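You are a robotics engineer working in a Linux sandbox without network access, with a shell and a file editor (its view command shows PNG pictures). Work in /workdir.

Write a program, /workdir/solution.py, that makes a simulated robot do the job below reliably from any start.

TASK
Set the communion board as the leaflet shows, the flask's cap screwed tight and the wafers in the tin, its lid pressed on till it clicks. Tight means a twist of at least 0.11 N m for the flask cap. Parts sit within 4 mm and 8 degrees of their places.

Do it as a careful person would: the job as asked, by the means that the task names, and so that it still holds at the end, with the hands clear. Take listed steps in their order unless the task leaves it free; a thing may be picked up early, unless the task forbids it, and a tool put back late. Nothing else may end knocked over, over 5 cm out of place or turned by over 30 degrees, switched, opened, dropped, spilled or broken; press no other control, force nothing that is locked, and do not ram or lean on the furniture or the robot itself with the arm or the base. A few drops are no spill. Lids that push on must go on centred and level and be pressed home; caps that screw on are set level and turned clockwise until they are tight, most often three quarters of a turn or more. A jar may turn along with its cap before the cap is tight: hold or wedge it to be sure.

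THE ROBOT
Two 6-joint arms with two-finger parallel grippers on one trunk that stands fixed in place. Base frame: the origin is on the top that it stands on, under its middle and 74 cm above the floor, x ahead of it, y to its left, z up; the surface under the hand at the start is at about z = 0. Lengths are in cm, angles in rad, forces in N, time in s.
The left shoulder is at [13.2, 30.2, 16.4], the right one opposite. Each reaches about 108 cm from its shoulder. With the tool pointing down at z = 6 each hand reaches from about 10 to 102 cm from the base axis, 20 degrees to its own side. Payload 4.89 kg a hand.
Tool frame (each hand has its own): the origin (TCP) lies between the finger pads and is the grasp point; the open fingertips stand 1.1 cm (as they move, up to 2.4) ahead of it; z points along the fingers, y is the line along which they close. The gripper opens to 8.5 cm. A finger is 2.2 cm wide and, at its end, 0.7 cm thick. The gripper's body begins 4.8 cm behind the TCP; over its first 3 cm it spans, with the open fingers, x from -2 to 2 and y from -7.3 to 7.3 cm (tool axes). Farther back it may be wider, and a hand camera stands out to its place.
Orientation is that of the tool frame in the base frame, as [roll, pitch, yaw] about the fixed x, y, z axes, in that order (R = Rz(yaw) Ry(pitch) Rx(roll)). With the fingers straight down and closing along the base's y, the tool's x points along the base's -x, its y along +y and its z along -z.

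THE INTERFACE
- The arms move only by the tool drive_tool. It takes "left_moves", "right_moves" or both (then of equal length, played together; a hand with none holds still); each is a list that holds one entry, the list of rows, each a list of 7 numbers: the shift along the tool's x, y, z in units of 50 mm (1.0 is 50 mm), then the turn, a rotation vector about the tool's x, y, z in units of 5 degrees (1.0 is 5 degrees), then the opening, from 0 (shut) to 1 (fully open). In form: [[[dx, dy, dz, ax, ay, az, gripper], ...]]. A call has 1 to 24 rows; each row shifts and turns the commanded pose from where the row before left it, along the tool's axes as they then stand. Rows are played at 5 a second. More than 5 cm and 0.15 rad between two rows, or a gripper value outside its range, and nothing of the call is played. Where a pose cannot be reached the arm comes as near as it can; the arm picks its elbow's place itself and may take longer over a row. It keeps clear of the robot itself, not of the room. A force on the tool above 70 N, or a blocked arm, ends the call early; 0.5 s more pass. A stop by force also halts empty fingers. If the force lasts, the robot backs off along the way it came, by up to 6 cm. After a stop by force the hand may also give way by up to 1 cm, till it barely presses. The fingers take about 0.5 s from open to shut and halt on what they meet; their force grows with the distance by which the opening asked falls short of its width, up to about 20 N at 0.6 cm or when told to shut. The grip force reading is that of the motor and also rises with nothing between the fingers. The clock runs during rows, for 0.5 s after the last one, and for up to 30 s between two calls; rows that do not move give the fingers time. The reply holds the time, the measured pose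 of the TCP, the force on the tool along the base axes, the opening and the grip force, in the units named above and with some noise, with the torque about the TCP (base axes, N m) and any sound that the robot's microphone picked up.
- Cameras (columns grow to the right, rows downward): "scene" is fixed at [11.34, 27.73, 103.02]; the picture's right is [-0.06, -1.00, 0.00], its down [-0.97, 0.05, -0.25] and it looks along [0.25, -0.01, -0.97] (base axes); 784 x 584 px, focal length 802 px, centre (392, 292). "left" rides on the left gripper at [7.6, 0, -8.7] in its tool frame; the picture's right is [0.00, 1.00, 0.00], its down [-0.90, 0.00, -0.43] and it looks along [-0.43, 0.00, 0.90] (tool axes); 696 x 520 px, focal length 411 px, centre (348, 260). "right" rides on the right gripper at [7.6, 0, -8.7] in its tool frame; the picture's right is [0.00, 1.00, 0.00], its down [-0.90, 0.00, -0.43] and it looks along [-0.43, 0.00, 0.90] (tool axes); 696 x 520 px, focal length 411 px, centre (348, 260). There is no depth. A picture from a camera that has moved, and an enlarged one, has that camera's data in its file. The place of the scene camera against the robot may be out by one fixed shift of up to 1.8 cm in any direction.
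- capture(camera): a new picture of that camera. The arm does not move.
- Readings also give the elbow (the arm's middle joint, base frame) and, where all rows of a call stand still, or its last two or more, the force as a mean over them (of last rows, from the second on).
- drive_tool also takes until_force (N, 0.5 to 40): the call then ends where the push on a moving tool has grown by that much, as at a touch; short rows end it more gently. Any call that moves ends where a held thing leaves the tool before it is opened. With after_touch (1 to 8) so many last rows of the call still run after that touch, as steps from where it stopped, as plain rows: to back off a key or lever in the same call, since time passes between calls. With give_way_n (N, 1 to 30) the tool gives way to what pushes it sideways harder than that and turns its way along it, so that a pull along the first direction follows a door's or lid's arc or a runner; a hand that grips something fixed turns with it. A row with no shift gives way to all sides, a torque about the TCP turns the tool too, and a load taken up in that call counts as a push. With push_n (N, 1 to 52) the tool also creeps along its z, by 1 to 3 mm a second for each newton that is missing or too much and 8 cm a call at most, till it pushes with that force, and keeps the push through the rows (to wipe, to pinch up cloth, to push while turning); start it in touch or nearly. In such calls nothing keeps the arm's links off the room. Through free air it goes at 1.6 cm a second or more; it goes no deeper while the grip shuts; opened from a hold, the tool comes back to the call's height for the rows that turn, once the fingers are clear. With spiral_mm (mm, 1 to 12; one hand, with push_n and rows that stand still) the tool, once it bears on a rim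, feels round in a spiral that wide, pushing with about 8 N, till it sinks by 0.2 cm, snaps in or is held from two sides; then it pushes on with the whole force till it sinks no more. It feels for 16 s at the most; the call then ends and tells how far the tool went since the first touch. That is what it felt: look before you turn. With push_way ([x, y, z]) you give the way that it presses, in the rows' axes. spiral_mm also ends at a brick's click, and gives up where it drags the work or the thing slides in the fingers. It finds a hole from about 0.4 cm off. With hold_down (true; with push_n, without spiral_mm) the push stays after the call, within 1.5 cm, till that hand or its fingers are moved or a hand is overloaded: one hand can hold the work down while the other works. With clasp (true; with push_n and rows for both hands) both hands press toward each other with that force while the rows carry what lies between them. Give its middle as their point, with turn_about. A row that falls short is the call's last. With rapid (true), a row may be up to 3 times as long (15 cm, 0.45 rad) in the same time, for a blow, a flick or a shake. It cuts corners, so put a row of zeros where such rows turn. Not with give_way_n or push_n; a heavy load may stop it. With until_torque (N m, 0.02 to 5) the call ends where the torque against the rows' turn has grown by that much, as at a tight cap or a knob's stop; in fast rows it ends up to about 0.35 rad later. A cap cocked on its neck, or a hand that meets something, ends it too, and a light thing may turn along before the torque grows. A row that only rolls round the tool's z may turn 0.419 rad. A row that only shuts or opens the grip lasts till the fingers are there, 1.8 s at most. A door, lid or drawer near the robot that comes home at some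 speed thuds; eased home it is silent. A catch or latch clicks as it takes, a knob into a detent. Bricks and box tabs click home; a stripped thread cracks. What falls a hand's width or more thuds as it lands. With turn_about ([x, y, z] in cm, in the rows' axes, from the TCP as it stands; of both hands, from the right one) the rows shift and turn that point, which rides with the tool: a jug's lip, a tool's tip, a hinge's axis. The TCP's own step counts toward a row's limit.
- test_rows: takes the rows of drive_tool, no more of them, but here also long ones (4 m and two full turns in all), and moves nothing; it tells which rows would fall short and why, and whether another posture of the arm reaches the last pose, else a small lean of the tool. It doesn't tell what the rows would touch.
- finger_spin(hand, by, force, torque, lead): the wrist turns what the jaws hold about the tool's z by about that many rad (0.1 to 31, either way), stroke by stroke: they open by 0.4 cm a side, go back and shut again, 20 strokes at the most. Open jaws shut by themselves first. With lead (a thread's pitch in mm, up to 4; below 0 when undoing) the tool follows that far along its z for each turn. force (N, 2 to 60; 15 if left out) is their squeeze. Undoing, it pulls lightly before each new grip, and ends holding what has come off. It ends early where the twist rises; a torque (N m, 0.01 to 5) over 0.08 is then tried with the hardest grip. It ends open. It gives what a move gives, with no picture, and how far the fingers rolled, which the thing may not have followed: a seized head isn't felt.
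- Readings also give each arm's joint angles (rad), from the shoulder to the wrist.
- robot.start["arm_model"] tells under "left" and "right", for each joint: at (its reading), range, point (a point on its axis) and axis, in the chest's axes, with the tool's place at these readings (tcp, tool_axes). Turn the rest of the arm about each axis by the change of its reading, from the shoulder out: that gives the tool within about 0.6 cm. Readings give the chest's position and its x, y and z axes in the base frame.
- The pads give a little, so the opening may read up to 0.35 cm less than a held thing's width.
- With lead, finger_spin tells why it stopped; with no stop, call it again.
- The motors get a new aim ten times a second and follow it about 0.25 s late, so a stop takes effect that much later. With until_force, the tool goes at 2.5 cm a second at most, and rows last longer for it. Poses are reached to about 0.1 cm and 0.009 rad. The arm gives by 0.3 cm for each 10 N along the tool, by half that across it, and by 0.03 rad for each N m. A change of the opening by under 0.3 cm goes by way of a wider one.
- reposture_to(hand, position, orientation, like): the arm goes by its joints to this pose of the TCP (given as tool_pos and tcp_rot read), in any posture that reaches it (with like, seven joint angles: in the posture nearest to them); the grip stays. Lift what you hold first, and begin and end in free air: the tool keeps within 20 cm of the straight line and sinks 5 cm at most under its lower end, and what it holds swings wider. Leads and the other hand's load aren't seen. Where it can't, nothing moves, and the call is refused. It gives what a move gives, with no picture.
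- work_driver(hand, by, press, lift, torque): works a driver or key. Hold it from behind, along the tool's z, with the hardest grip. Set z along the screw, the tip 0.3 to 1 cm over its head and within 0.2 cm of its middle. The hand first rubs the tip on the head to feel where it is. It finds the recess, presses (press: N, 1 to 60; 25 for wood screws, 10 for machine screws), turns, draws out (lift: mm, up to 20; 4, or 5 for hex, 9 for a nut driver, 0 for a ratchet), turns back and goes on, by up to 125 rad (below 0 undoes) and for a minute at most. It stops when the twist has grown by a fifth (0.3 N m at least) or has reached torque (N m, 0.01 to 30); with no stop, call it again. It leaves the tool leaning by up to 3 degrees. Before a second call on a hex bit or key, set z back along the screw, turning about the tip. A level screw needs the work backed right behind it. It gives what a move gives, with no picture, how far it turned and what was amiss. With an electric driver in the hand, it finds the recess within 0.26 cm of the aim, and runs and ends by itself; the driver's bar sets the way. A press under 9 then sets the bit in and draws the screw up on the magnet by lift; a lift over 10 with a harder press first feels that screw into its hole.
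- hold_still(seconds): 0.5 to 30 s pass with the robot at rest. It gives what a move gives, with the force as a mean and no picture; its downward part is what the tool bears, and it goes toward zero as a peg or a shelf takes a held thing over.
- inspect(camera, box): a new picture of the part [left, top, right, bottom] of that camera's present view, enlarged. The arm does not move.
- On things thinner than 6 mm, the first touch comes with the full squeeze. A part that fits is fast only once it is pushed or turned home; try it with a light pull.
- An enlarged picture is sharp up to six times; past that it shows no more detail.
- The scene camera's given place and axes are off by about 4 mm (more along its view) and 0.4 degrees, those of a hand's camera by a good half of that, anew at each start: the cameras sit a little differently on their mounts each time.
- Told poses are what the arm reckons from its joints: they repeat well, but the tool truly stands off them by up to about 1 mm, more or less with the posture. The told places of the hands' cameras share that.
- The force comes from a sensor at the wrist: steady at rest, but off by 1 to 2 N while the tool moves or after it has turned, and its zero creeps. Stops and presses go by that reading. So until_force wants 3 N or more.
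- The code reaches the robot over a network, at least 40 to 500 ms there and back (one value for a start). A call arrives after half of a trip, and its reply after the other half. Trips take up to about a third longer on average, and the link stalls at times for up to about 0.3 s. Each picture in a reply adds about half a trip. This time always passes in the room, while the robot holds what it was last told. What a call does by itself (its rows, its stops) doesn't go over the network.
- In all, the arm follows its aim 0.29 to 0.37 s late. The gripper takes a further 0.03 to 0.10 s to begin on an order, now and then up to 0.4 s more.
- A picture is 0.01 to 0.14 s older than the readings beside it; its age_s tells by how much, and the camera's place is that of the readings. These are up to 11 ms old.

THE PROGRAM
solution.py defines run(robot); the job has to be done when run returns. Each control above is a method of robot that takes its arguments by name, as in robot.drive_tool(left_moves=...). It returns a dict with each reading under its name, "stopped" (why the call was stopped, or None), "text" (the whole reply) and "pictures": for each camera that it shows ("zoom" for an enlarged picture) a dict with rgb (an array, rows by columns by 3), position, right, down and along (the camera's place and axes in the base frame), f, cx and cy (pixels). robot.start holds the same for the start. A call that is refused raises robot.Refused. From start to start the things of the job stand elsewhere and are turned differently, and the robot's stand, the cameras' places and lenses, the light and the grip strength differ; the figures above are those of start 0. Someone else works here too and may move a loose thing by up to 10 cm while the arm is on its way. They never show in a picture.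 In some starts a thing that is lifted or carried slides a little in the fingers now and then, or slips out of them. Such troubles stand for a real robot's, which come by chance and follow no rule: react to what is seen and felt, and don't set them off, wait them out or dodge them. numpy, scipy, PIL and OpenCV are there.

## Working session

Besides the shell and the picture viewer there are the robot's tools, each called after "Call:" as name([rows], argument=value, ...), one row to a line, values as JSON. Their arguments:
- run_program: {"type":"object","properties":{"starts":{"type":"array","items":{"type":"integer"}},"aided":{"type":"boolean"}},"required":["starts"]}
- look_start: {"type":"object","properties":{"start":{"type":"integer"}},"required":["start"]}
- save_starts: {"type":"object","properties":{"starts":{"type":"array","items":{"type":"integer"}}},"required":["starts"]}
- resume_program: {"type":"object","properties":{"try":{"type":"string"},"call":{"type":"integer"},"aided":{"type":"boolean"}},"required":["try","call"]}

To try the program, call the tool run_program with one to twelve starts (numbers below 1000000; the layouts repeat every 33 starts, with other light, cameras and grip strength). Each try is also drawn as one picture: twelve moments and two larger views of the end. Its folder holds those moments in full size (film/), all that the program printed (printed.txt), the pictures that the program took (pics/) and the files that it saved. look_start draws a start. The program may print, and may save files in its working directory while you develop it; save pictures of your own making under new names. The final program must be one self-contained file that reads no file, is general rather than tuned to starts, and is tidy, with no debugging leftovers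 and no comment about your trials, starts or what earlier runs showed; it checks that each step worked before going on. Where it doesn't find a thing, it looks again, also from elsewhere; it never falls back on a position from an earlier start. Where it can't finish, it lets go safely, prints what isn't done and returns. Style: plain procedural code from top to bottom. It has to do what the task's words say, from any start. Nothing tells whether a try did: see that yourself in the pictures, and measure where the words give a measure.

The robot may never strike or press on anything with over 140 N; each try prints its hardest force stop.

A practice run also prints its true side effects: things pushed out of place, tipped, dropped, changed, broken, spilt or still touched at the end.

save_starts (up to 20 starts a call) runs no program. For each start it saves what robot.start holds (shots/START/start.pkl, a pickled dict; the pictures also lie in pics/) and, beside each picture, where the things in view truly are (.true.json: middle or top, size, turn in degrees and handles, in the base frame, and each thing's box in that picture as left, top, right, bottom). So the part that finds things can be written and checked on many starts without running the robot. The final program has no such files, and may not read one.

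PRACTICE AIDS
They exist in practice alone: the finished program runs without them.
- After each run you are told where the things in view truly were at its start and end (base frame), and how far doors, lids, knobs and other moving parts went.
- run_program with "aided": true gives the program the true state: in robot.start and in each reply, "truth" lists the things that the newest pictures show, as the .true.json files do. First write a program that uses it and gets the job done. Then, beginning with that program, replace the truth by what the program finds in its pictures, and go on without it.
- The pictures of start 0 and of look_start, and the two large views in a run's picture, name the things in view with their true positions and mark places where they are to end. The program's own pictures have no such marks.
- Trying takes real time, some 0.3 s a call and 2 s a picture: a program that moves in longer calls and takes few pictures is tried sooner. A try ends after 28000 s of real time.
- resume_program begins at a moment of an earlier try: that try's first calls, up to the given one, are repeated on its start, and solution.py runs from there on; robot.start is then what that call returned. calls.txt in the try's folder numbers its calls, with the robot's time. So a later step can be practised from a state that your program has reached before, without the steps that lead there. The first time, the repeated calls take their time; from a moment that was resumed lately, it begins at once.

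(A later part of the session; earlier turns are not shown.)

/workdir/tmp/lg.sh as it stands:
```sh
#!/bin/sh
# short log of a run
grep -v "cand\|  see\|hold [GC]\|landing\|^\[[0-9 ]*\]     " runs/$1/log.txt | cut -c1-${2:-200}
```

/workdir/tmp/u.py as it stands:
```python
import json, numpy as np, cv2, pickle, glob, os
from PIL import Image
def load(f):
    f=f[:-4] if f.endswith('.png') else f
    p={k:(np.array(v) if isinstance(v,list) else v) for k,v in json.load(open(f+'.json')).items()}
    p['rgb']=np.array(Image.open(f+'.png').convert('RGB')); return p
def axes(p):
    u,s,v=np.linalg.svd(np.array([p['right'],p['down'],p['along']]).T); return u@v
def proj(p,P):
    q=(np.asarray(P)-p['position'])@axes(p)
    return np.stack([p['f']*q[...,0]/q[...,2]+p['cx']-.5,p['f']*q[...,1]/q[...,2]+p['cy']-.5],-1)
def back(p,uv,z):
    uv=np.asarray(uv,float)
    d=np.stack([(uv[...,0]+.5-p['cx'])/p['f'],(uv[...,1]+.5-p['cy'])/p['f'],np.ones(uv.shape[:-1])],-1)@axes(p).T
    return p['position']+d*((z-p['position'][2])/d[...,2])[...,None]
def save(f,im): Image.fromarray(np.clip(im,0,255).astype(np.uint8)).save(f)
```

```bash
cd /workdir && cat src/7_job.py
```

```text
# ---------------------------------------------------------------- picking up and setting down

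def seat_goal(cell, step):
    """A part's place on the board.  Covers are put on with the hand upright."""
    kind, _, _, rim = step
    pose = seated_part(cell, step, None)["pose"]
    return {"step": step, "poses": turns_of(kind, pose), "costs": 0.0, "rim": rim, "lift": rim - pose[2] + HOVER,
            "ledge": 0.0 if kind in COVERS else rim, "tilts": (-0.1, 0.1) if kind in COVERS else (-0.6, 1.1)}


def regrip_costs(cell, kind, poses):
    """For each pose of a lying part, how hard it is for either hand to come at its top end aslant."""
    slant = poses[:, 4] / (-2 if kind in UPTURNED else 2)
    grips, gap, costs = np.column_stack([middle_of(kind, poses) + 2 * UP, poses[:, 3], slant]), release_gap(kind), 15.0
    for hand, way in product(SIDE, (grips, mirrored(grips))):
        free = self_clearance(cell, hand, way, gap, parking_places(cell, OTHER[hand])[0][1]) > SELF_MARGIN + 0.5
        costs = np.minimum(costs, np.where(free, crowding(cell, hand, way, gap, cell["things"]), np.inf))
    return costs


def table_goal(cell, kind, near, tilt=0.0):
    """Free places on the table, not far off, where there is room to take a part again by its top end."""
    spots = ground_grid(*WORK_AREA, 2.0, 0).reshape(-1, 3)
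    balls = np.column_stack([spots + 2.5 * UP, np.full(len(spots), radius_of(kind))])[:, None]
    room = np.minimum(thing_gaps(cell["things"], balls).min(0), clutter_gap(cell, balls - [0, 0, 2.5, 0]) - 1)
    left, right, way = (np.linalg.norm(spots[:, :2] - point[:2], axis=1) for point in (*cell["base"].values(), near))
    free = (room > 1.5) & (left > 22) & (right > 35) & (right < EASY_REACH)
    costs = np.where(free, 0.06 * way + 0.6 * (5 - room), np.inf)
    poses, prices = [], []
    while len(poses) < 6 and np.isfinite(costs.min()):
        spot = spots[costs.argmin()]
        poses.append([resting(kind, *spot, yaw, tilt) for yaw in np.arange(0, 2 * np.pi, np.pi / 8)])
        prices += [costs.min()] * len(poses[-1])
        costs[np.linalg.norm(spots - spot, axis=1) < 7] = np.inf
    if not poses:
        raise Setback("there is no free place on the table")
    poses = np.concatenate(poses)
    beyond = carried(poses, np.array([[0, 0, height_of(kind) + 7, 4]])) + [0, 0, 4, 0]
    room = np.minimum(thing_gaps(cell["things"], beyond).min(0), clutter_gap(cell, beyond))
    costs = prices + 0.8 * (5 - room) + (regrip_costs(cell, kind, poses) if tilt else 0)
    return {"step": None, "poses": poses, "costs": costs, "lift": 1.2, "ledge": 0.0, "tilts": (-0.8, 1.6)}


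def close_on(cell, hand, kind, grasp, room):
    """Feel down round a part and grip it.  If that fails, the hand opens and goes back up."""
    width, trouble = GRIP[kind][0], f"the fingers met something on the way down to the {kind}"
    if not move(cell, hand, grasp, step=0.5, until_force=6):
        move_exactly(cell, hand, grasp)
        set_gap(cell, hand, GENTLE_GAP.get(kind, 0))
        if is_holding(cell, hand) and abs(finger_gap(cell, hand) - width) < 0.35:
            return
        set_gap(cell, hand, width + room)
        trouble = f"the fingers did not close on the {kind}"
    move(cell, hand, raised(grasp, 4.0))
    raise Setback(trouble)


def pick_up(cell, thing, plan):
    """Take a last look at a part, grip it and lift it.  A second try at the same spot will prefer another grip."""
    hand, kind, hold = plan["hand"], thing["kind"], plan["hold"]
    lift = look_lift(kind, thing["pose"], plan["pick"])
    cell["gap"][hand] = GRIP[kind][0] + GRIP_ROOM
    go_to(cell, hand, raised(plan["pick"], lift), plan["park"])
    before = thing["pose"]
    check_surroundings(cell, look(cell, hand), thing)
    change = (thing["pose"] - before) * [1, 1, 1, len(turns_of(kind, before)) <= 2, 0]
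    if np.linalg.norm(change[:2]) > 0.6:
        raise Setback(f"the {kind} showed a little off the place last seen")
    grasp = unwound(cell, hand, hand_for(part_at(plan["pick"], hold) + change, hold))[0]
    cell["shunned"][hand].append(grasp)
    if not robot_agrees(cell, hand, steps_to(hand_pose(cell, hand), grasp, 1.0)):
        raise Setback(f"the {hand} hand cannot get down to the {kind}")
    move(cell, hand, raised(grasp, lift - 1.5))
    cell["handled"] = True
    try:
        close_on(cell, hand, kind, grasp, GRIP_ROOM)
    except Setback:
        lose(cell, thing, upset=True)
        raise
    cell["things"], cell["views"] = others_than(cell, thing), []
    short = (grasp - hand_pose(cell, hand))[:3] @ axes_of(grasp)
    cell["load"][hand] = {"kind": kind, "hold": hold + [short[0], 0, short[2], 0, 0]}
    check_hold(cell, hand, look(cell, hand), GRIPPED)
    if move(cell, hand, raised(grasp, 1.0), step=0.5, rest=0):
        raise Setback(f"the {kind} could not be lifted")


def held_likeness(view, kind, pose, shifts):
    """How well the edges, across and along the fingers alike, agree with a held part at this pose plus each shift.

    Colour does not count: from so close, polished metal takes on that of what is under it.
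    """
    points, normals = outline(view, kind, pose)
    moved = placed(pose, points) + shifts[:, None]
    shown = in_sight(view, moved) | (abs(points[:, 1]) < GRIP[kind][0] / 2 + 0.01)
    return ((edge_agreement(view, moved, normals) * shown) @ normals ** 2 / (shown @ normals ** 2 + 0.5)).mean(1)


def likeliest_hold(view, here, load, prices):
    """How well a held part can be made to match the picture, and its pose in the hand at that."""
    kind, contact, guesses = load["kind"], np.array([0, 0, -GRIP[load["kind"]][1], 0, 0]), []
    slides = 0.05 * np.array(list(product(range(-14, 15), range(-3, 4), range(-10 - int(6 * height_of(kind)), 4))))
    for swing in 0.06 * np.arange(-12, 13):
        costs = np.minimum(abs(slides), 1) @ prices[:3] + abs(swing) * prices[3]
        shifts, costs = slides[costs < 0.18] @ axes_of(here * [1, 1, 1, 1, 0]).T, costs[costs < 0.18]
        if len(shifts):
            pivot = hand_for(load["hold"], contact) + [0, 0, 0, 0, swing]
            scores = held_likeness(view, kind, part_at(here, part_at(pivot, contact)), shifts) - costs
            guesses.append((scores.max(), *pivot[:3] + shifts[scores.argmax()] @ axes_of(here), *pivot[3:]))
    score, *pivot = max(guesses)
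    return score, part_at(np.array(pivot), contact)


def check_hold(cell, hand, view, prices):
    """Measure how the part sits in the fingers."""
    load, here = cell["load"][hand], hand_pose(cell, hand)
    score, hold = likeliest_hold(view, here, load, prices)
    if score < 0.7 * max(load.setdefault("score", score), KIT[load["kind"]]["match"]):
        other_score, other = likeliest_hold(view, here, load, UPSET)
        score, hold = (other_score, other) if other_score > score + 0.05 else (score, hold)
    if score < 0.2:
        raise Setback(f"the {load['kind']} did not sit properly in the fingers")
    load["hold"] = hold


def carry_to(cell, hand, goal):
    """Take the held part to above the best of its goal's poses that there is a way to.  Returns that pose's index."""
    kind, hold = cell["load"][hand]["kind"], cell["load"][hand]["hold"]
    poses, costs, gap, lift = landing_station(cell, hand, kind, landing_poses(kind, hold, goal), goal)
    for _ in range(8):
        if not (choice := choose(cell, hand, [(poses, costs, gap, lift)])):
            break
        above = raised(poses[choice[2][0]], goal["lift"] + 1.2 + SAG * height_of(kind))
        if route := find_route(cell, hand, above):
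            travel(cell, hand, above, route)
            return choice[2][0]
        costs[abs(wrap(poses[:, 3] - above[3])) < 0.7] = np.inf
    raise Setback(f"there is no way to set the {kind} down")


def line_up(cell, hand, goal):
    """Bring the held part just above its goal, by what the camera shows of both.  Returns the hand's landing pose."""
    load, index = cell["load"][hand], carry_to(cell, hand, goal)
    kind, board_checked = load["kind"], False
    for _ in range(6):
        view = look(cell, hand)
        check_hold(cell, hand, view, CARRIED)
        if goal["step"]:
            held = {"kind": kind, "pose": part_at(hand_pose(cell, hand), load["hold"])}
            pose, matches, _ = recognise(cell, view, cell["board"], [held])
            if matches:
                set_board(cell, pose)
            elif not board_checked:
                relocate_board(cell)
                index, board_checked = carry_to(cell, hand, seat_goal(cell, goal["step"])), True
                continue
            goal = seat_goal(cell, goal["step"])
        landing = unwound(cell, hand, landing_poses(kind, load["hold"], goal)[index])[0]
        error = raised(landing, goal["lift"]) - hand_pose(cell, hand)
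        if np.linalg.norm(error[:3]) < 0.3 and abs(error[4]) < 0.05:
            move_exactly(cell, hand, raised(landing, goal["lift"] - 0.6))
            return landing
        move_exactly(cell, hand, raised(landing, goal["lift"]))
    raise Setback(f"the {kind} could not be lined up")


def lower(cell, hand, goal):
    """Ease the held part down into its place.  If it bears on the rim instead, see how it sits and feel it in."""
    load = cell["load"][hand]
    enough = 0.25 if load["kind"] in COVERS else 1.0
    for tried in range(4):
        landing = line_up(cell, hand, goal)
        touched = move(cell, hand, raised(landing, -0.2), step=0.15, until_force=4)
        if touched and goal["step"] and 0.3 < depth_in(cell, hand, goal) < enough:
            touched = move(cell, hand, raised(landing, -0.2), step=0.15, until_force=6)
        if tried and touched and depth_in(cell, hand, goal) < enough and is_holding(cell, hand):
            down = -UP @ hand_frame(cell, hand)[1] @ TOOL_TO_HAND
            play(cell, hand, rest=8, push_n=5, spiral_mm=3, push_way=down.tolist())
        if not is_holding(cell, hand):
            raise Setback(f"the {load['kind']} slipped out of the fingers")
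        if not touched or not goal["step"] or depth_in(cell, hand, goal) > enough:
            return
        rise = np.clip(depth_in(cell, hand, goal), -1, 1) * UP
        load["hold"] = load["hold"] + [*rise @ hand_frame(cell, hand)[1], 0, 0]
        move_exactly(cell, hand, raised(landing, goal["lift"] + 0.5))
        check_hold(cell, hand, look(cell, hand), BUMPED)
    raise Setback(f"the {load['kind']} did not go into place")


def depth_in(cell, hand, goal):
    """How far the held part's foot has gone down past the rim."""
    return goal["rim"] - part_at(hand_pose(cell, hand), cell["load"][hand]["hold"])[2]


def draw_back(cell, hand, thing):
    """Raise the fingers till they are clear of a part's top."""
    here = hand_pose(cell, hand)
    goal = raised(here, max(look_lift(thing["kind"], thing["pose"], here), 0))
    if move(cell, hand, goal, step=1.5, rest=2):
        move(cell, hand, goal, step=1.5, rest=2)


def let_go(cell, hand):
    """Open the fingers and draw them up.  Returns the part as a loose thing."""
    load = cell["load"].pop(hand)
    thing = {"kind": load["kind"], "pose": part_at(hand_pose(cell, hand), load["hold"])}
    cell["things"].append(thing)
    set_gap(cell, hand, release_gap(thing["kind"]))
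    draw_back(cell, hand, thing)
    return thing


def set_aside(cell, hand, goal):
    """Put the held part on the table.  An upturned part that has been laid down is from then on a lying one."""
    lower(cell, hand, goal)
    thing = let_go(cell, hand)
    kind, pose = thing["kind"], thing["pose"]
    pose[[2, 4]] = goal["poses"][0, [2, 4]]
    thing["set aside at"] = pose[4]
    if kind in UPTURNED and is_lying(thing):
        kind, middle = name_of(kind), middle_of(kind, pose)
        thing.update(kind=kind, pose=resting(kind, *middle[:2], yaw=pose[3] + np.pi * (pose[4] > 0), tilt=LYING[kind]))


# ---------------------------------------------------------------- the cap and the lid

def roll_room(cell, hand, cap):
    """How far the hand can turn, clockwise and the other way, both here and down on the cap."""
    here, gap, room = hand_pose(cell, hand), release_gap("cap"), []
    things = [thing for thing in cell["things"] if thing["kind"] not in ("flask", "cap")]
    drop = hand_for(cap["pose"], hold_for("cap", 0.0, []))[2] - here[2]
    for way in (-1, 1):
        poses = here + np.outer(np.arange(0, 6, 0.1), [0, 0, 0, way, 0])
        clear = thing_gaps(things, moving_balls(cell, hand, raised(poses, drop), gap)).min(0) > 0.5
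        for up in (0, drop):
            apart = self_clearance(cell, hand, raised(poses, up), gap, hand_pose(cell, OTHER[hand]))
            clear &= apart > min(SELF_MARGIN, apart[0] - 0.05)
        room.append(max(0.1 * np.cumprod(clear).sum() - 0.25, 0))
    if sum(room) < 0.5:
        cell["shunned"][hand].append(here)
        raise Setback("there is no room to turn the cap")
    return room


def roll_rows(angle, step):
    """Rows that turn the hand clockwise about its own axis."""
    count = int(abs(angle) / step) + 1
    return [[0, 0, 0, 0, 0, np.degrees(angle / count) / 5]] * count


def run_down(cell, hand, cap, least):
    """Turn the cap clockwise, stroke by stroke, till it sinks no more.  A light push keeps the flask still."""
    seat, turned = seat_pose(cell, cap["step"]), 0.0
    while turned < least + 2.5:
        set_gap(cell, hand, release_gap("cap"))
        play(cell, hand, roll_rows(-roll_room(cell, hand, cap)[1], 0.4))
        grip = hand_for(cap["pose"], hold_for("cap", 0.0, []))
        grip[3] = hand_pose(cell, hand)[3]
        close_on(cell, hand, "cap", grip, RELEASE_ROOM)
        stroke = roll_room(cell, hand, cap)[0] / (2 * np.pi)
        play(cell, hand, rest=3, push_n=7)
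        height = hand_pose(cell, hand)[2]
        play(cell, hand, roll_rows(2 * np.pi * stroke, 0.25), push_n=7)
        sank = height - hand_pose(cell, hand)[2]
        turned += max(stroke, 0.1)
        cap["pose"][2] = max(cap["pose"][2] - THREAD_PITCH * stroke, seat[2])
        if turned > least and sank < 0.5 * THREAD_PITCH * stroke:
            break
    set_gap(cell, hand, release_gap("cap"))
    draw_back(cell, hand, cap)


def touch_top(cell, hand, cover, gap):
    """Set the fingertips on the middle of a cover."""
    pose = raised(cover["pose"], height_of(cover["kind"]) + tip_ahead(gap))
    pose[3], cell["gap"][hand] = hand_pose(cell, hand)[3], gap
    move(cell, hand, raised(pose, 1.2), step=0.5)
    move_exactly(cell, hand, raised(pose, 0.8))
    if not move(cell, hand, raised(pose, -0.8), step=0.12, until_force=4):
        raise Setback(f"the {cover['kind']} is not under the fingers")


def tighten(cell, hand, cap):
    """Wedge the flask in its recess by pressing on the cap, and turn.  True if the cap is down and bore the twist."""
    clockwise, back = roll_room(cell, hand, cap)
    play(cell, hand, roll_rows(-np.clip(1.2 - clockwise, 0, back), 0.4))
    touch_top(cell, hand, cap, 1.0)
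    proud = fingertip_height(hand_pose(cell, hand), 1.0) - top_of("cap", seat_pose(cell, cap["step"]))
    play(cell, hand, rest=6, push_n=45)
    stopped = play(cell, hand, roll_rows(min(0.95, clockwise + back), 0.04), push_n=45, until_torque=TIGHT)
    play(cell, hand, [[0, 0, -0.1, 0, 0, 0]] * 5)
    draw_back(cell, hand, cap)
    return proud < 0.35 and "torque" in (stopped or "")


def screw_tight(cell, hand, cap):
    for least in (2.5, 0.5, 0.5):
        run_down(cell, hand, cap, least)
        if tighten(cell, hand, cap):
            return
    raise Setback("the cap does not come tight")


def press_home(cell, hand, lid):
    """Press the lid with the fingertips and listen for its click."""
    for force in (25, 45):
        touch_top(cell, hand, lid, 2.5)
        play(cell, hand, rest=6, push_n=force)
        play(cell, hand, [[0, 0, -0.1, 0, 0, 0]] * 5)
        draw_back(cell, hand, lid)
        if "snap" in cell["heard"] or "click" in cell["heard"]:
            return
    raise Setback("the lid did not click")


def fasten(cell, cover):
    """Screw or press a cover that has been set on, with the hand upright over it."""
    kind, hand = cover["kind"], cover["set by"]
    poses = hand_for(turns_of(kind, cover["pose"]), hold_for(kind, 0.0, []))
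    lift, cell["gap"][hand] = look_lift(kind, cover["pose"], poses), release_gap(kind)
    if np.linalg.norm(hand_pose(cell, hand)[:3] - raised(poses[0], lift)[:3]) > 1:
        go_to_best(cell, hand, poses, lift=lift)
        if not is_seated(cell, look(cell, hand), cover):
            raise Setback(f"the {kind} does not sit in its place")
    (screw_tight if kind == "cap" else press_home)(cell, hand, cover)
    cover["fast"] = True


# ---------------------------------------------------------------- the job

def recast(thing, kind):
    """Take a cross that stands upright as its other kind.  Returns whether the thing was one."""
    fits = {thing["kind"], kind} == {"cross", "flat cross"} and abs(thing["pose"][4]) < 0.1
    if fits:
        thing.update(kind=kind, pose=thing["pose"] * [1, 1, 1, 1, 0] + [0, 0, 0, np.pi / 2, 0])
    return fits


def plan_aside(cell, thing, tilt=0.0, limit=np.inf):
    """A trip to a free place on the table, unless the part has just been set down like that.

    As a last resort the cross is gripped by the ends of its bar.
    """
    if thing.get("set aside at") == tilt:
        return None
    plan = plan_trip(cell, thing, table_goal(cell, thing["kind"], thing["pose"], tilt), limit)
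    if plan is None and limit == np.inf and recast(thing, "flat cross"):
        return plan_aside(cell, thing)
    return plan


def detours(thing):
    """The tilts at which a part may be put on the table on its way to the board, each with its cost."""
    if thing["kind"] in UPTURNED:
        lying = min(np.pi - LYING[name_of(thing["kind"])], 1.9)
        return [(DETOUR, -lying), (DETOUR, lying), (3 * DETOUR, 0.0)]
    return [(DETOUR, 0.0)] + [(2 * DETOUR, LYING[thing["kind"]])] * int(is_lying(thing))


def plan_step(cell, step):
    """The next trip toward a step: straight to the board, else by way of the table, else to make room."""
    kind, best, limit = step[0], None, np.inf
    parts = loose_parts(cell, kind)
    for thing in loose_parts(cell):
        recast(thing, "cross")
    for thing in parts:
        if thing["kind"] == kind and (plan := plan_trip(cell, thing, seat_goal(cell, step), limit)):
            best, limit = (thing, plan), plan["cost"]
    for thing in parts:
        for detour, tilt in detours(thing):
            if limit > detour + 1 and (plan := plan_aside(cell, thing, tilt, limit - detour)):
                best, limit = (thing, plan), plan["cost"] + detour
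    if best:
        return best
    places = np.array([parts[0]["pose"][:2], seat_pose(cell, step)[:2], cell["base"]["left"][:2]])
    neighbours = [(np.linalg.norm(places - thing["pose"][:2], axis=1).min() - 1.5 * height_of(thing["kind"]), thing)
                  for thing in loose_parts(cell)]
    for apart, thing in sorted(neighbours, key=lambda entry: entry[0]):
        if apart < 9 and (plan := plan_aside(cell, thing)):
            return thing, plan
    lose(cell, parts[0])
    raise Setback(f"no hand can get at the {kind}")


def make_trip(cell, step):
    """Carry one part: the step's own to its place, where it is then seen to sit, or any out of the way."""
    chart_clutter(cell)
    thing, plan = plan_step(cell, step)
    hand = plan["hand"]
    if hand not in cell["mount"]:
        calibrate(cell, hand)
        return
    pick_up(cell, thing, plan)
    if not plan["goal"]["step"]:
        set_aside(cell, hand, plan["goal"])
        return
    cell["heard"] = ""
    lower(cell, hand, seat_goal(cell, step))
    thing = let_go(cell, hand)
    thing.update(seated_part(cell, step, hand))
    if not is_seated(cell, look(cell, hand), thing):
        raise Setback(f"the {step[0]} did not show in place")


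def find_lost(cell):
    if "last place" in cell:
        with suppress(Setback):
            search(cell, missing_kinds(cell))


def gather(cell):
    """While the left arm is still free to swing, it brings over the parts that the right one can hardly reach."""
    find_lost(cell)
    if "left" not in cell["mount"]:
        calibrate(cell, "left")
    for thing in loose_parts(cell):
        far = np.linalg.norm(thing["pose"][:2] - cell["base"]["right"][:2]) > EASY_REACH + 4
        if far and (plan := plan_aside(cell, thing)):
            pick_up(cell, thing, plan)
            set_aside(cell, plan["hand"], plan["goal"])


def do_step(cell, step):
    find_lost(cell)
    while not part_of(cell, step):
        make_trip(cell, step) if loose_parts(cell, step[0]) else search(cell, [step[0]])
    if not part_of(cell, step)["fast"]:
        cell["handled"] = True
        fasten(cell, part_of(cell, step))
    cell["handled"] = False


def recover(cell):
    """After a setback, stand whatever is still held on the table, and find out what has been dropped or upset."""
    for hand, load in list(cell["load"].items()):
        for _ in range(3):
            if hand in cell["load"] and is_holding(cell, hand):
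                with suppress(Setback):
                    set_aside(cell, hand, table_goal(cell, load["kind"], hand_pose(cell, hand)))
        if hand in cell["load"] and is_holding(cell, hand):
            with suppress(Setback):
                move(cell, hand, hand_pose(cell, hand) * [1, 1, 0, 1, 1], step=0.3, until_force=4)
        if hand in cell["load"]:
            lose(cell, let_go(cell, hand), upset=True)
    if cell.pop("handled", False):
        check_board(cell)


def attempt(cell, action, *arguments):
    """Carry an action out, or tidy up after its setback.  Returns whether it worked."""
    try:
        action(cell, *arguments)
        return True
    except Setback as setback:
        print(f"Setback: {setback}.")
        with suppress(Setback):
            recover(cell)
        return False


def withdraw(cell):
    hand = cell["worker"]
    for _, place in parking_places(cell, hand):
        with suppress(Setback):
            return travel(cell, hand, place)


def run(robot):
    start = robot.start
    cell = {"robot": robot, "reading": start, "heard": "", "worker": "right", "load": {}, "vain searches": 0,
            "perch": {}, "mount": {}, "tints": {}, "things": [], "views": [],
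            "seen": set(), "fallen": set(), "doubted": set(),
            "gap": dict.fromkeys(SIDE, WIDE_OPEN), "shunned": {hand: [] for hand in SIDE},
            "base": {hand: np.add(start["arm_model"][hand]["point"][0], start["chest position"]) for hand in SIDE},
            "clutter": np.array([ground_grid(*WORK_AREA, 1.0, z)[..., 2] for z in (CLUTTER_TOP, 0)])}
    cell["first heading"] = heading_of(cell, "left")
    if not any(attempt(cell, survey) for _ in range(3)):
        print("Nothing is done: the board was not found.")
        return
    if missing_kinds(cell):
        attempt(cell, search, missing_kinds(cell))
    if bars_left_arm(cell):
        any(attempt(cell, gather) for _ in range(4))
    tries_left = {step[1]: TRIES for step in STEPS}
    for _ in range(3):
        while steps := [step for step in open_steps(cell) if tries_left[step[1]]]:
            if not attempt(cell, do_step, steps[0]):
                tries_left[steps[0][1]] -= 1
        undone = open_steps(cell)
        if attempt(cell, check_board) and open_steps(cell) == undone:
            break
    withdraw(cell)
    undone = ", ".join(step[0] for step in open_steps(cell))
    print(f"Not done: {undone}." if undone else "The board is set.")
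```

View /workdir/runs/048_start2081/film.png

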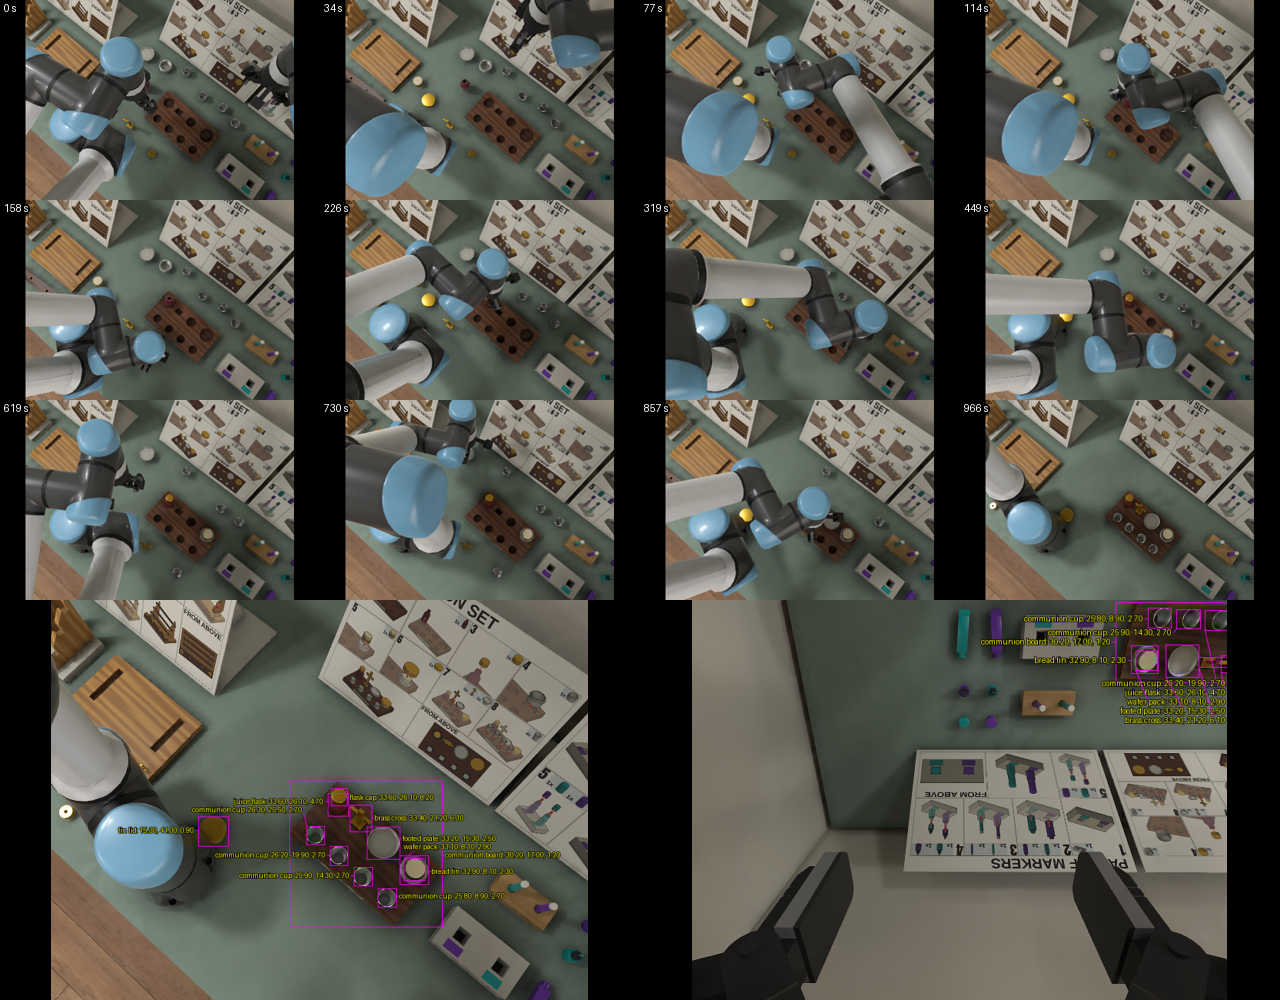

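```bash
cd /workdir && cat runs/048_start2081/fault.txt; echo; sh tmp/lg.sh 048_start2075 170 | head -50; echo; grep -n "twist\|SETBACK" runs/048_start2077/log.txt; cat runs/048_start2077/printed.txt
```

```text
[0 0] == survey
[35 55] calib right [ 0.16  0.14 -0.18] [-0.14  0.18 -0.34] [22.34 11.33 -0.01  4.82  0.  ]
[35 55] stock 10.7s 10 views lid[38.4  34.69 -0.   -0.02 -0.  ] cap[35.88 26.3  -0.   -0.01  0.  ] plate[38.92 47.93  0.   -0.02 -0.  ] wafers[24.77 35.1   0.   -0.02  0.
[35 55] == do_step ('flask', (-9.2, 3.0), 0.8, 2.4)
[35 55] plan 0.2s flask[43.42  0.54  0.   -0.02 -0.  ] left cost 4.6 pick [43.42  0.54  4.71 -0.02  0.  ] park 0.00 
[49 95] calib left [0.17 0.04 0.37] [-0.31 -0.21 -0.12] [22.34 11.25 -0.01  4.82 -0.  ]
[49 95] plan 0.1s flask[43.42  0.54  0.   -0.02 -0.  ] left cost 2.1 pick [43.42  0.54  4.71 -0.02  0.  ] park 0.00 
[78 141] == do_step ('cap', (-9.2, 3.0), 7.4, 8.6)
[78 141] plan 0.1s cap[35.88 26.3  -0.   -0.01  0.  ] left cost 1.1 pick [35.88 26.3   2.69  2.09  0.  ] park 0.00 
[163 284] twist True
[163 284] == do_step ('tin', (8.8, 3.0), 0.8, 2.4)
[163 284] plan 0.4s tin[ 6.56 25.26  0.    0.01 -0.  ] right cost 5.0 pick [ 6.56 25.26  3.41  1.06  0.  ] park 2.88 
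[197 339] == do_step ('wafers', (8.8, 3.0), 1.25, 3.8)
[197 339] plan 0.2s wafers[24.77 35.1   0.   -0.02  0.  ] right cost 2.9 pick [24.77 35.1   4.56  4.95  0.  ] park 2.88 
[226 380] == do_step ('lid', (8.8, 3.0), 3.3, 3.8)
[226 380] plan 0.1s lid[38.4  34.69 -0.   -0.02 -0.  ] right cost 2.0 pick [38.4  34.69  2.34  5.74  0.  ] park 2.88 
[262 430] == do_step ('plate', (1.6, 3.0), 0.8, 2.4)
[262 430] plan 0.2s plate[38.92 47.93  0.   -0.02 -0.  ] right cost 4.0 pick [38.84 47.79  3.7   1.03 -0.26] park 2.88 
[294 474]   hold B plate [-0.19  0.    0.05  0.    0.  ] 0.53 gap 5.68
[307 490] == do_step ('cross', (-4.2, 3.0), 0.8, 2.4)
[307 490] plan 0.1s cross[28.95 28.93 -0.    2.7  -0.  ] right cost 0.5 pick [28.95 28.93  8.25  5.84  0.  ] park 2.88 
[332 526] == do_step ('cup', (-8.4, -4.2), 0.8, 2.4)
[332 526] plan 0.2s cup[34.19 18.99  0.    0.02  0.  ] right cost 1.4 pick [34.19 18.99  4.6   1.59  0.  ] park 2.88 
[357 559] == do_step ('cup', (-2.8, -4.2), 0.8, 2.4)
[357 559] plan 0.3s cup[41.77 21.55  0.   -0.01 -0.  ] right cost 1.7 pick [41.77 21.55  4.6   2.61  0.  ] park 2.88 
[386 599] == do_step ('cup', (2.8, -4.2), 0.8, 2.4)
[386 599] plan 0.2s cup[41.82 -5.98  0.    0.01 -0.  ] right cost 2.1 pick [41.82 -5.98  4.6   0.53  0.  ] park 2.88 
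[415 639] == do_step ('cup', (8.4, -4.2), 0.8, 2.4)
[415 639] plan 0.9s cup[18.35 42.85  0.    0.   -0.  ] right cost 9.4 pick [18.77 42.85  4.48  3.14 -0.52] park 2.88 
[447 694] !! SETBACK the board is not to be seen
[464 720] == do_step ('cup', (8.4, -4.2), 0.8, 2.4)
[464 720] plan 0.2s cup[36.01 12.07  0.   -1.18  0.  ] right cost 1.8 pick [36.01 12.07  4.6   0.92  0.  ] park 2.88 
[489 754] == check_board
[495 767] peak MB 322 cpu 57 limits (-1, -1) (-1, -1)

149:[216 441] twist True
The board is set.
```

```bash
cd /workdir && cat src/6_stock.py
```

```text
# ---------------------------------------------------------------- keeping track of things

def look(cell, hand):
    view = view_of(cell, hand, cell["robot"].capture(camera=hand)["pictures"][hand])
    if not cell["load"]:
        carve(cell, view)
        cell["views"] = cell["views"][-12:] + [view]
    return view


def loose_parts(cell, kind=""):
    return [thing for thing in cell["things"]
            if thing["kind"] in GRIP and "step" not in thing and thing["kind"].endswith(kind)]


def missing_kinds(cell):
    have = [name_of(thing["kind"]) for thing in [*cell["things"], *cell["load"].values()]]
    return [kind for kind in GRIP if have.count(kind) < sum(step[0] == kind for step in STEPS)]


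def seat_pose(cell, step):
    _, place, foot, _ = step
    board = cell["board"]["pose"]
    return np.array([*placed(board, [[*place, foot]])[0], board[3], 0])


def seated_part(cell, step, hand):
    """A step's part as it sits when it has just been set in its place.  A cover has yet to be made fast."""
    pose = raised(seat_pose(cell, step), THREAD_LENGTH * (step[0] == "cap"))
    return {"kind": step[0], "pose": pose, "step": step, "set by": hand, "fast": step[0] not in COVERS}


def part_of(cell, step):
    return next((thing for thing in cell["things"] if thing.get("step") == step), None)


def open_steps(cell):
    done = [thing["step"] for thing in cell["things"] if thing.get("fast")]
    return [step for step in STEPS if step not in done]


def set_board(cell, pose):
    """Note where the board is, and with it what has been set on it."""
    cell["board"]["pose"] = pose * [1, 1, 1, 1, 0]
    for thing in cell["things"]:
        if "step" in thing:
            thing["pose"][[0, 1, 3]] = seat_pose(cell, thing["step"])[[0, 1, 3]]


def open_ground(cell, near=None):
    """Points of the table and the board where a part could rest: not inside a wide stretch of unknown clutter."""
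    low, high = WORK_AREA if near is None else (near[:2] - 22, near[:2] + 22)
    ground = ground_grid(low, high, 0.25, 0).reshape(-1, 3)
    bare = ndimage.grey_closing(np.float32(cell["clutter"][0] == 0), 11)
    ground = ground[ndimage.map_coordinates(bare, (ground[:, :2] - WORK_AREA[0]).T, order=1) > 0.9]
    return ground + BOARD_TOP * UP * (distance_to("board", cell["board"]["pose"], ground + UP) < 0)[:, None]


def take_stock(cell, near=None):
    """Look through the recent pictures for the parts that are missing.  One that fell may lie, or be in its place.

    The best match that is not good enough is kept as a hunch.
    """
    chart_clutter(cell)
    cell.pop("hunch", None)
    ground, found = open_ground(cell, near), []
    for kind in missing_kinds(cell):
        fell = kind in cell["fallen"]
        points = ground[fell | (ground[:, 2] == 0)]
        ways = [*LYING.items(), *[(shape, 0.0) for shape in FLARED]]
        ways = [(kind, 0.0)] + [(shape, tilt) for shape, tilt in ways if fell and name_of(shape) == kind]
        for shape, tilt in ways if len(points) else ():
            found += [(score, weight, {"kind": shape, "pose": pose})
                      for score, weight, pose in candidates(cell["views"], shape, points, tilt)]
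        for step in {step[1]: step for step in open_steps(cell)[::-1]}.values():
            if fell and step[0] == kind and not part_of(cell, step):
                thing = seated_part(cell, step, cell["worker"])
                scores, weights = likeness(cell["views"], kind, thing["pose"], nearby(0.25), cell["things"])
                found.append((scores.max(), weights.max() + 0.5, thing))
    for score, weight, thing in sorted(found, key=lambda entry: -entry[0]):
        kind, pose = thing["kind"], thing["pose"]
        apart = thing_gaps(cell["things"], carried(pose, np.pad(core_of(kind), [(0, 0), (0, 1)]))).min()
        if kind == "cap" and pose[4] < 0.1 and has_hole(cell["views"], kind, pose):
            continue
        needed = KIT[kind]["match"] if abs(pose[4]) < 0.1 else KIT[kind].get("lying match", 0.45)
        if name_of(kind) not in missing_kinds(cell) or apart < -0.1 and "step" not in thing:
            continue
        if weight > 0.7 and score > needed + 0.15 * max(1.5 - weight, 0):
            cell["things"].append(thing)
            cell["seen"].add(name_of(kind))
        elif score > 0.85 * needed:
            cell.setdefault("hunch", pose)
    chart_clutter(cell)


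def lose(cell, thing, upset=False):
    """A part is not where it was; until it is found again, the ground round that place counts as taken."""
    cell["things"], cell["views"], cell["last place"] = others_than(cell, thing), [], thing["pose"]
    if upset:
        cell["fallen"].add(name_of(thing["kind"]))
    around = np.linalg.norm(ground_grid(*WORK_AREA, 1.0, 0)[..., :2] - thing["pose"][:2], axis=-1) < 13
    cell["clutter"][1, around] = np.maximum(cell["clutter"][1, around], np.ceil(height_of(thing["kind"])))
    chart_clutter(cell)


def look_down_on(cell, place, height, roll):
    """A picture of a place from above, by whichever hand can take it, the wrist turned about this far."""
    for hand in sorted(SIDE, key=lambda hand: hand != cell["worker"]):
        try:
            return look_with(cell, hand, place, height, roll)
        except Setback:
            continue
    raise Setback(f"no hand can look at {np.round(place[:2])}")


def look_with(cell, hand, place, height, roll):
    level = np.arange(-12, 13, 4)
    shifts = np.array(list(product(level, level, (0, 3, 8), (0, -0.5, 0.5), [0])))
    poses = shifts + [place[0], place[1], height, 0, 0]
    poses[:, 3] += posture(cell, hand, poses)["heading"] + roll
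    if hand not in cell["load"]:
        cell["gap"][hand] = WIDE_OPEN
    go_to_best(cell, hand, poses, np.linalg.norm(shifts * [0.3, 0.3, 0.3, 3, 0], axis=1))
    return look(cell, hand)


def search(cell, kinds):
    """Look from more and more places, first where a part was or seemed to be, till none of these kinds is missing."""
    near = cell.pop("last place", cell.pop("hunch", None))
    for roll in () if near is None else (0.0, 2.1, -2.1):
        with suppress(Setback):
            look_down_on(cell, near, 24, roll)
        if roll:
            cell["fallen"].update(kinds)
        if len(cell["views"]) > 1:
            take_stock(cell, near)
        if not set(kinds) & set(missing_kinds(cell)):
            return
    everywhere = LOOKOUTS + [("right", pose, 2.6) for pose in OVERVIEW]
    for hand, pose, heading in everywhere if cell["vain searches"] < 2 else ():
        cell["gap"][hand] = WIDE_OPEN
        with suppress(Setback):
            park = park_pose(cell, OTHER[hand], np.clip(heading, *swing_range(cell, OTHER[hand])))
            go_to(cell, hand, np.array(pose, float), park)
            look(cell, hand)
            take_stock(cell)
        if not set(kinds) & set(missing_kinds(cell)):
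            return
        cell["fallen"].update(missing_kinds(cell))
    cell["vain searches"] += 1
    raise Setback("not found: " + ", ".join(missing_kinds(cell)))


def recognise(cell, view, thing, extra=(), reach=1.0):
    """Fit a known thing to a new picture: its pose, whether it matches there, and whether it is well in sight."""
    kind, others, shifts = thing["kind"], [*others_than(cell, thing), *extra], nearby(reach)
    scores = likeness([view], kind, thing["pose"], shifts, others)[0] - 0.1 * np.linalg.norm(shifts, axis=1)
    pose = thing["pose"] + [*shifts[scores.argmax()], 0, 0]
    spread = (0.2, 0.2, 0.05 if kind == "board" else 0.001, 0.1, 0.001)
    reaches = (2.5, 1.5, 1.5) if len(turns_of(kind, pose)) > 2 else (8, 5, 3, 2, 1.5)
    pose = fit_pose([view], kind, pose, spread, reaches=reaches, others=others)
    score, weight = likeness([view], kind, pose, others=others)
    return pose, score[0] > 0.8 * KIT[kind]["match"], weight[0] > 1.3


def check_surroundings(cell, view, target):
    """Measure a part from a close picture, and see that the things round it are still there.  Raises if not."""
    pose, matches, _ = recognise(cell, view, target)
    gone = [] if matches else [target]
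    for thing in [cell["board"], *loose_parts(cell)]:
        sight = view["position"] - middle_of(thing["kind"], thing["pose"])
        if thing is not target and thing["kind"] not in cell["doubted"] and np.hypot(*sight[:2]) < 1.2 * sight[2]:
            _, matches, well_seen = recognise(cell, view, thing)
            if well_seen and not matches:
                gone.append(thing)
                cell["doubted"].add(thing["kind"])
    for thing in gone:
        relocate_board(cell) if thing is cell["board"] else lose(cell, thing)
    if gone:
        cell["views"].append(view)
        carve(cell, view)
        raise Setback(f"the {gone[0]['kind']} did not show where last seen")
    target["pose"] = pose
    if name_of(target["kind"]) in cell["fallen"].intersection(COVERS) and not is_lying(target):
        check_side_up(cell, view, target)


def check_side_up(cell, view, cover):
    """A cover that shows the inner edge of its rim is upside down.  Raises if it was taken the wrong way up."""
    before, name = cover["kind"], name_of(cover["kind"])
    cover["kind"] = "upturned " + name
    ring = recognise(cell, view, cover)[0][:3] + (radius_of(name) - 0.35) * spokes() + height_of(name) * UP
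    if np.percentile(edge_agreement(view, ring[None], normals_in(view, ring, spokes(turn=9))), 30) < 0.37:
        cover["kind"] = name
    if cover["kind"] != before:
        raise Setback(f"the {name} lies the other way up")


def is_seated(cell, view, thing):
    pose, matches, _ = recognise(cell, view, thing)
    return matches and np.linalg.norm(pose[:2] - thing["pose"][:2]) < (0.6 if thing["kind"] == "wafers" else 0.4)


def check_board(cell):
    """Look the board over.  A part that shows in its place from none of three sides has to be found and set again."""
    doubtful = list({thing["step"][1]: thing for thing in cell["things"] if "step" in thing}.values())
    for roll in (0.0, 2.1, -2.1):
        view = look_down_on(cell, (doubtful[0] if roll else cell["board"])["pose"], 20, roll)
        pose, matches, _ = recognise(cell, view, cell["board"])
        set_board(cell, pose) if matches else relocate_board(cell)
        doubtful = [thing for thing in doubtful if not is_seated(cell, view, thing)]
        if not doubtful:
            return
    for thing in doubtful:
        lose(cell, thing, upset=True)
    check_board(cell)


def relocate_board(cell):
    views = []
    for roll in (0.0, 2.1, -2.1):
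        views.append(look_down_on(cell, cell["board"]["pose"], 28, roll))
        pose, score = find_board(views)
        if score > KIT["board"]["match"]:
            set_board(cell, pose)
            return
    raise Setback("the board is not to be seen")


def fit_mount(cell, views, values, reaches):
    """Refine the board's pose together with the camera's shift and turn on its mount."""
    return fit(lambda trial: [(remounted(view, trial[5:]), "board", trial[:5]) for view in views], values,
               [1, 1, 0.05, 0.1, 0.001, 0.3, 0.3, 0.3, 0.006, 0.006, 0.006], reaches, others_than(cell, cell["board"]))


def calibrate(cell, hand):
    """Find how a hand's camera really sits on its mount, from pictures of the board with the wrist turned 3 ways."""
    board = cell["board"]
    views = [look_with(cell, hand, board["pose"], z, roll) for roll, z in ((2.1, 16), (0, 14), (-2.1, 16))]
    seeming = np.concatenate([recognise(cell, view, board, reach=2.0)[0][:3] for view in views])
    effects = np.concatenate([np.hstack([np.eye(3, 2), -view["axes"]]) for view in views])
    x, y, *shift = np.linalg.lstsq(effects, seeming, rcond=None)[0]
    values = fit_mount(cell, views, [x, y, *board["pose"][2:], *shift, 0, 0, 0], (12, 8, 6, 4, 2.5, 1.5))
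    for view in views:
        if likeness([remounted(view, values[5:])], "board", values[:5], others=others_than(cell, board))[0] < 0.55:
            relocate_board(cell)
            raise Setback("the board did not show where last seen")
    values = fit_mount(cell, [view for view in cell["views"] if view["camera"] == hand], values, (2.5, 1.5, 1.5))
    cell["mount"][hand] = values[5:]
    cell["views"] = [remounted(view, cell["mount"].get(view["camera"], np.zeros(6))) for view in cell["views"]]
    set_board(cell, values[:5])


def survey(cell):
    """Lift the left hand out of the way, look the table over with the right, and find the board and the parts."""
    cell["things"], cell["views"] = [], []
    chart_clutter(cell)
    travel(cell, "left", park_pose(cell, "left", heading_of(cell, "left")))
    for pose in OVERVIEW:
        with suppress(Setback):
            travel(cell, "right", np.array(pose, float))
            look(cell, "right")
    if not cell["views"]:
        raise Setback("the table cannot be looked over")
    pose, score = find_board(cell["views"])
    if score < KIT["board"]["match"]:
        raise Setback("the board is not to be seen")
    cell["board"] = {"kind": "board", "pose": pose}
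    cell["things"] = [cell["board"]]
    chart_clutter(cell)
    calibrate(cell, "right")
    take_stock(cell)
```

```bash
cd /workdir && awk -F'[][ ]' '$2>=415 && $2<=466' runs/048_start2075/log.txt | cut -c1-200; ls runs/048_start2075/pics | awk -F_ '$1>=425 && $1<=450' | grep png; cat tmp/ds.py | head -60
```

```text
[415 639]   see cup [-0.01 -0.1   0.    0.  ] 0.89/1.5 
[415 639] == do_step ('cup', (8.4, -4.2), 0.8, 2.4)
[415 639] plan 0.9s cup[18.35 42.85  0.    0.   -0.  ] right cost 9.4 pick [18.77 42.85  4.48  3.14 -0.52] park 2.88 
[419 647]   see cup [-0.1  -0.07  0.   -0.  ] 0.69/2.2 
[422 649]     r {'until_force': 6} [18.66, 42.76, 4.48] F [0.8, 0.0, -0.3] Tz 0.01 g 4.76   
[424 653]   hold G cup [ 0.09 -0.   -0.05  0.    0.  ] 0.72 gap 3.13
[431 663]   hold C cup [0. 0. 0. 0. 0.] 0.78 gap 3.13
[431 663]   see board [-0. -0.  0. -0.] 0.62/0.4 
[432 663]     r {'until_force': 25} [19.58, 2.46, 7.88] F [0.2, -0.2, -0.3] Tz 0.0 g 3.13   
[433 666]     r {'until_force': 25} [19.59, 2.46, 7.88] F [-0.1, -0.2, -0.1] Tz -0.02 g 3.13   
[434 667]     r {'until_force': 25} [19.58, 2.49, 7.96] F [-0.1, 0.0, -0.5] Tz -0.01 g 3.13   
[435 668]   hold C cup [0. 0. 0. 0. 0.] 0.75 gap 3.13
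[435 668]   see board [ 0.01  0.04 -0.01 -0.  ] 0.36/0.3 NO
[447 694] !! SETBACK the board is not to be seen
[450 699]   hold C cup [0. 0. 0. 0. 0.] 0.67 gap 3.13
[451 699]     r {'until_force': 25} [35.86, 12.42, 5.7] F [-0.1, 0.0, -0.1] Tz 0.0 g 3.13   
[452 701]     r {'until_force': 25} [35.82, 12.52, 5.69] F [0.1, -0.1, -0.5] Tz 0.01 g 3.13   
[453 702]     r {'until_force': 25} [35.81, 12.49, 5.68] F [-0.2, -0.1, -0.1] Tz 0.01 g 3.13   
[454 704]   hold C cup [0. 0. 0. 0. 0.] 0.59 gap 3.13
[455 704]     r {'until_force': 25} [35.74, 12.43, 5.19] F [-0.2, -0.3, -0.1] Tz 0.03 g 3.13   
[456 705]     r {'until_force': 25} [35.87, 12.44, 5.1] F [-0.1, 0.1, -0.1] Tz -0.01 g 3.13   
[457 706]     r {'until_force': 25} [35.82, 12.51, 5.09] F [0.2, 0.0, -0.1] Tz -0.01 g 3.13   
[457 707]   landing [35.81 12.47  4.51 -1.18 -0.52]
[458 707]     r {'until_force': 4} [35.82, 12.53, 4.51] F [0.3, 0.1, 0.5] Tz -0.01 g 3.13 touch  
[464 720]   see board [-0.01 -0.02  0.    0.  ] 0.72/1.3 
[464 720]   see cap [ 0.09  0.06  0.   -0.  ] 0.79/1.3 
[464 720]   see lid [-0.05  0.    0.   -0.  ] 0.86/1.6 
[464 720]   see plate [ 0.01 -0.02  0.   -0.  ] 0.86/1.3 
[464 720]   see cross [0.05 0.   0.   0.  ] 0.59/1.0 
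[464 720]   see cup [-0.01  0.01 -0.    0.  ] 0.75/1.1 
[464 720]   see cup [ 0.05 -0.    0.   -0.  ] 0.87/1.3 
[464 720]   see cup [-0.01 -0.1   0.   -0.  ] 0.89/1.4 
[464 720] == do_step ('cup', (8.4, -4.2), 0.8, 2.4)
[464 720] plan 0.2s cup[36.01 12.07  0.   -1.18  0.  ] right cost 1.8 pick [36.01 12.07  4.6   0.92  0.  ] park 2.88 
431_right.png
435_right.png
443_right.png
450_right.png
import sys,time; sys.path.insert(0,'tmp')
import u as U, glob, pickle, json
import numpy as np
np.set_printoptions(precision=3,suppress=True,linewidth=200)
for f in sorted(glob.glob('src/[1-9]_*.py')): exec(compile(open(f).read(),f,'exec'))
NAME={'communion cup':'cup','juice flask':'flask','wafer pack':'wafers','footed plate':'plate','brass cross':'cross','flask cap':'cap','tin lid':'lid','bread tin':'tin','communion board':'board'}
def mkcell(s):
    st=pickle.load(open(f'shots/{s%33}/start.pkl','rb'))
    return dict(robot=None,reading=st,heard='',gap={h:8.5 for h in SIDE},base={h:np.add(st['arm_model'][h]['point'][0],st['chest position']) for h in SIDE},tints={},mount={},perch={})
def truth(T):
    return [dict(kind=NAME[t['name']],pose=np.array([*t['centre'][:2],0,np.radians(t['yaw']),0])) for t in T if t['name'] in NAME]
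def dataset(s):
    D,T=pickle.load(open(f'runs/013_start{s}/data.pkl','rb')); cell=mkcell(s)
    fs=[f for f in sorted(glob.glob(f'runs/013_start{s}/pics/*.png')) if '000_' not in f]; V=[]
    for d,f in zip(D,fs):
        d['rgb']=U.load(f)['rgb']; cell['reading']=d['reading']
        v=view_of(cell,d['cam'],d); v.update(tag=d['tag'],rgb=d['rgb'],file=f); V.append(v)
    return cell,V,truth(T)
def draw(v,things,k=2,mask=True,occl=False):
    im=v['rgb'].astype(float); im=(im/255)**.7*255
    if mask: im[v['range']<900]=im[v['range']<900]*.6+[60,0,60]
    im=cv2.resize(im.astype(np.uint8),None,fx=k,fy=k,interpolation=cv2.INTER_CUBIC)
    for t in things:
        p,n=outline(v,t['kind'],t['pose'],[o for o in things if o is not t] if occl else ())
        for q in project(v,placed(t['pose'],p)):
            if abs(q).max()<2000: cv2.circle(im,tuple(int(round(a)) for a in (q+.5)*k-.5),1,(0,255,255),-1)
    return im
def crop(v,t,things=None,k=4,size=400,**kw):
    c=(project(v,middle_of(t['kind'],t['pose']))+.5)*k
    return cv2.getRectSubPix(draw(v,things or [t],k,**kw),(size,size),tuple(np.round(c)+.5))
def sheet(ims,cols,f='tmp/a.png'):
    h=max(i.shape[0] for i in ims); w=max(i.shape[1] for i in ims)
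    W=np.zeros((h*-(-len(ims)//cols),w*cols,3),np.uint8)
    for i,m in enumerate(ims): W[h*(i//cols):,w*(i%cols):][:m.shape[0],:m.shape[1]]=m
    U.save(f,W)
def calibrated(s):
    cell,V,T=dataset(s); M=pickle.load(open('tmp/mounts.pkl','rb'))
    V=[remounted(v,M[s,v['camera']][5:]) if (s,v['camera']) in M else v for v in V]
    return cell,V,T
def runviews(d,sel=None):
    P=pickle.load(open(f'{d}/data.pkl','rb'))
    fs=sorted([f for f in glob.glob(f'{d}/pics/*.png') if '/000_' not in f],key=lambda f:int(f.split('/')[-1].split('_')[0])); V=[]; tints={}; perch={}
    assert len(fs)==len(P),(len(fs),len(P))
    for i,(p,f) in enumerate(zip(P,fs)):
        if sel and not sel(p) and i>2: continue
        cell=dict(p['cell'],tints=tints,views=[]); cell.setdefault('perch',{}); pic=dict(p['pic'],rgb=U.load(f)['rgb'])
        v=view_of(cell,p['cam'],pic); v.update(rgb=pic['rgb'],file=f,cell=cell,call=p['call'],by=p['by'],truth=p['truth'])
        if not sel or sel(p): V.append(v)
    return V
def surveyset(d,upto=10):
    """first views of a run, remounted, with the cell just before take_stock and the truth"""
    P=pickle.load(open(f'{d}/data.pkl','rb')); last=P[upto-1]['call']
    V=runviews(d,lambda p:p['call']<=last); cell=dict(P[10]['cell'],tints=V[-1]['cell']['tints'])
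    cell['views']=[remounted(v,cell['mount'].get(v['camera'],np.zeros(6))) for v in V]
    cell['things']=[cell['board']]; cell['fallen']=set()
    s=int(d.split('start')[1]); T=truth(json.load(open(f'shots/{s%33}/pics/000_right.true.json'))['things'])
    for v in V:
        for u in truth(v['truth'] or []):
            if not any(np.linalg.norm(u['pose'][:2]-w['pose'][:2])<1 for w in T): T.append(u)
    if not V[0]['truth']: T=pickle.load(open('tmp/layouts.pkl','rb'))[s%33]
```

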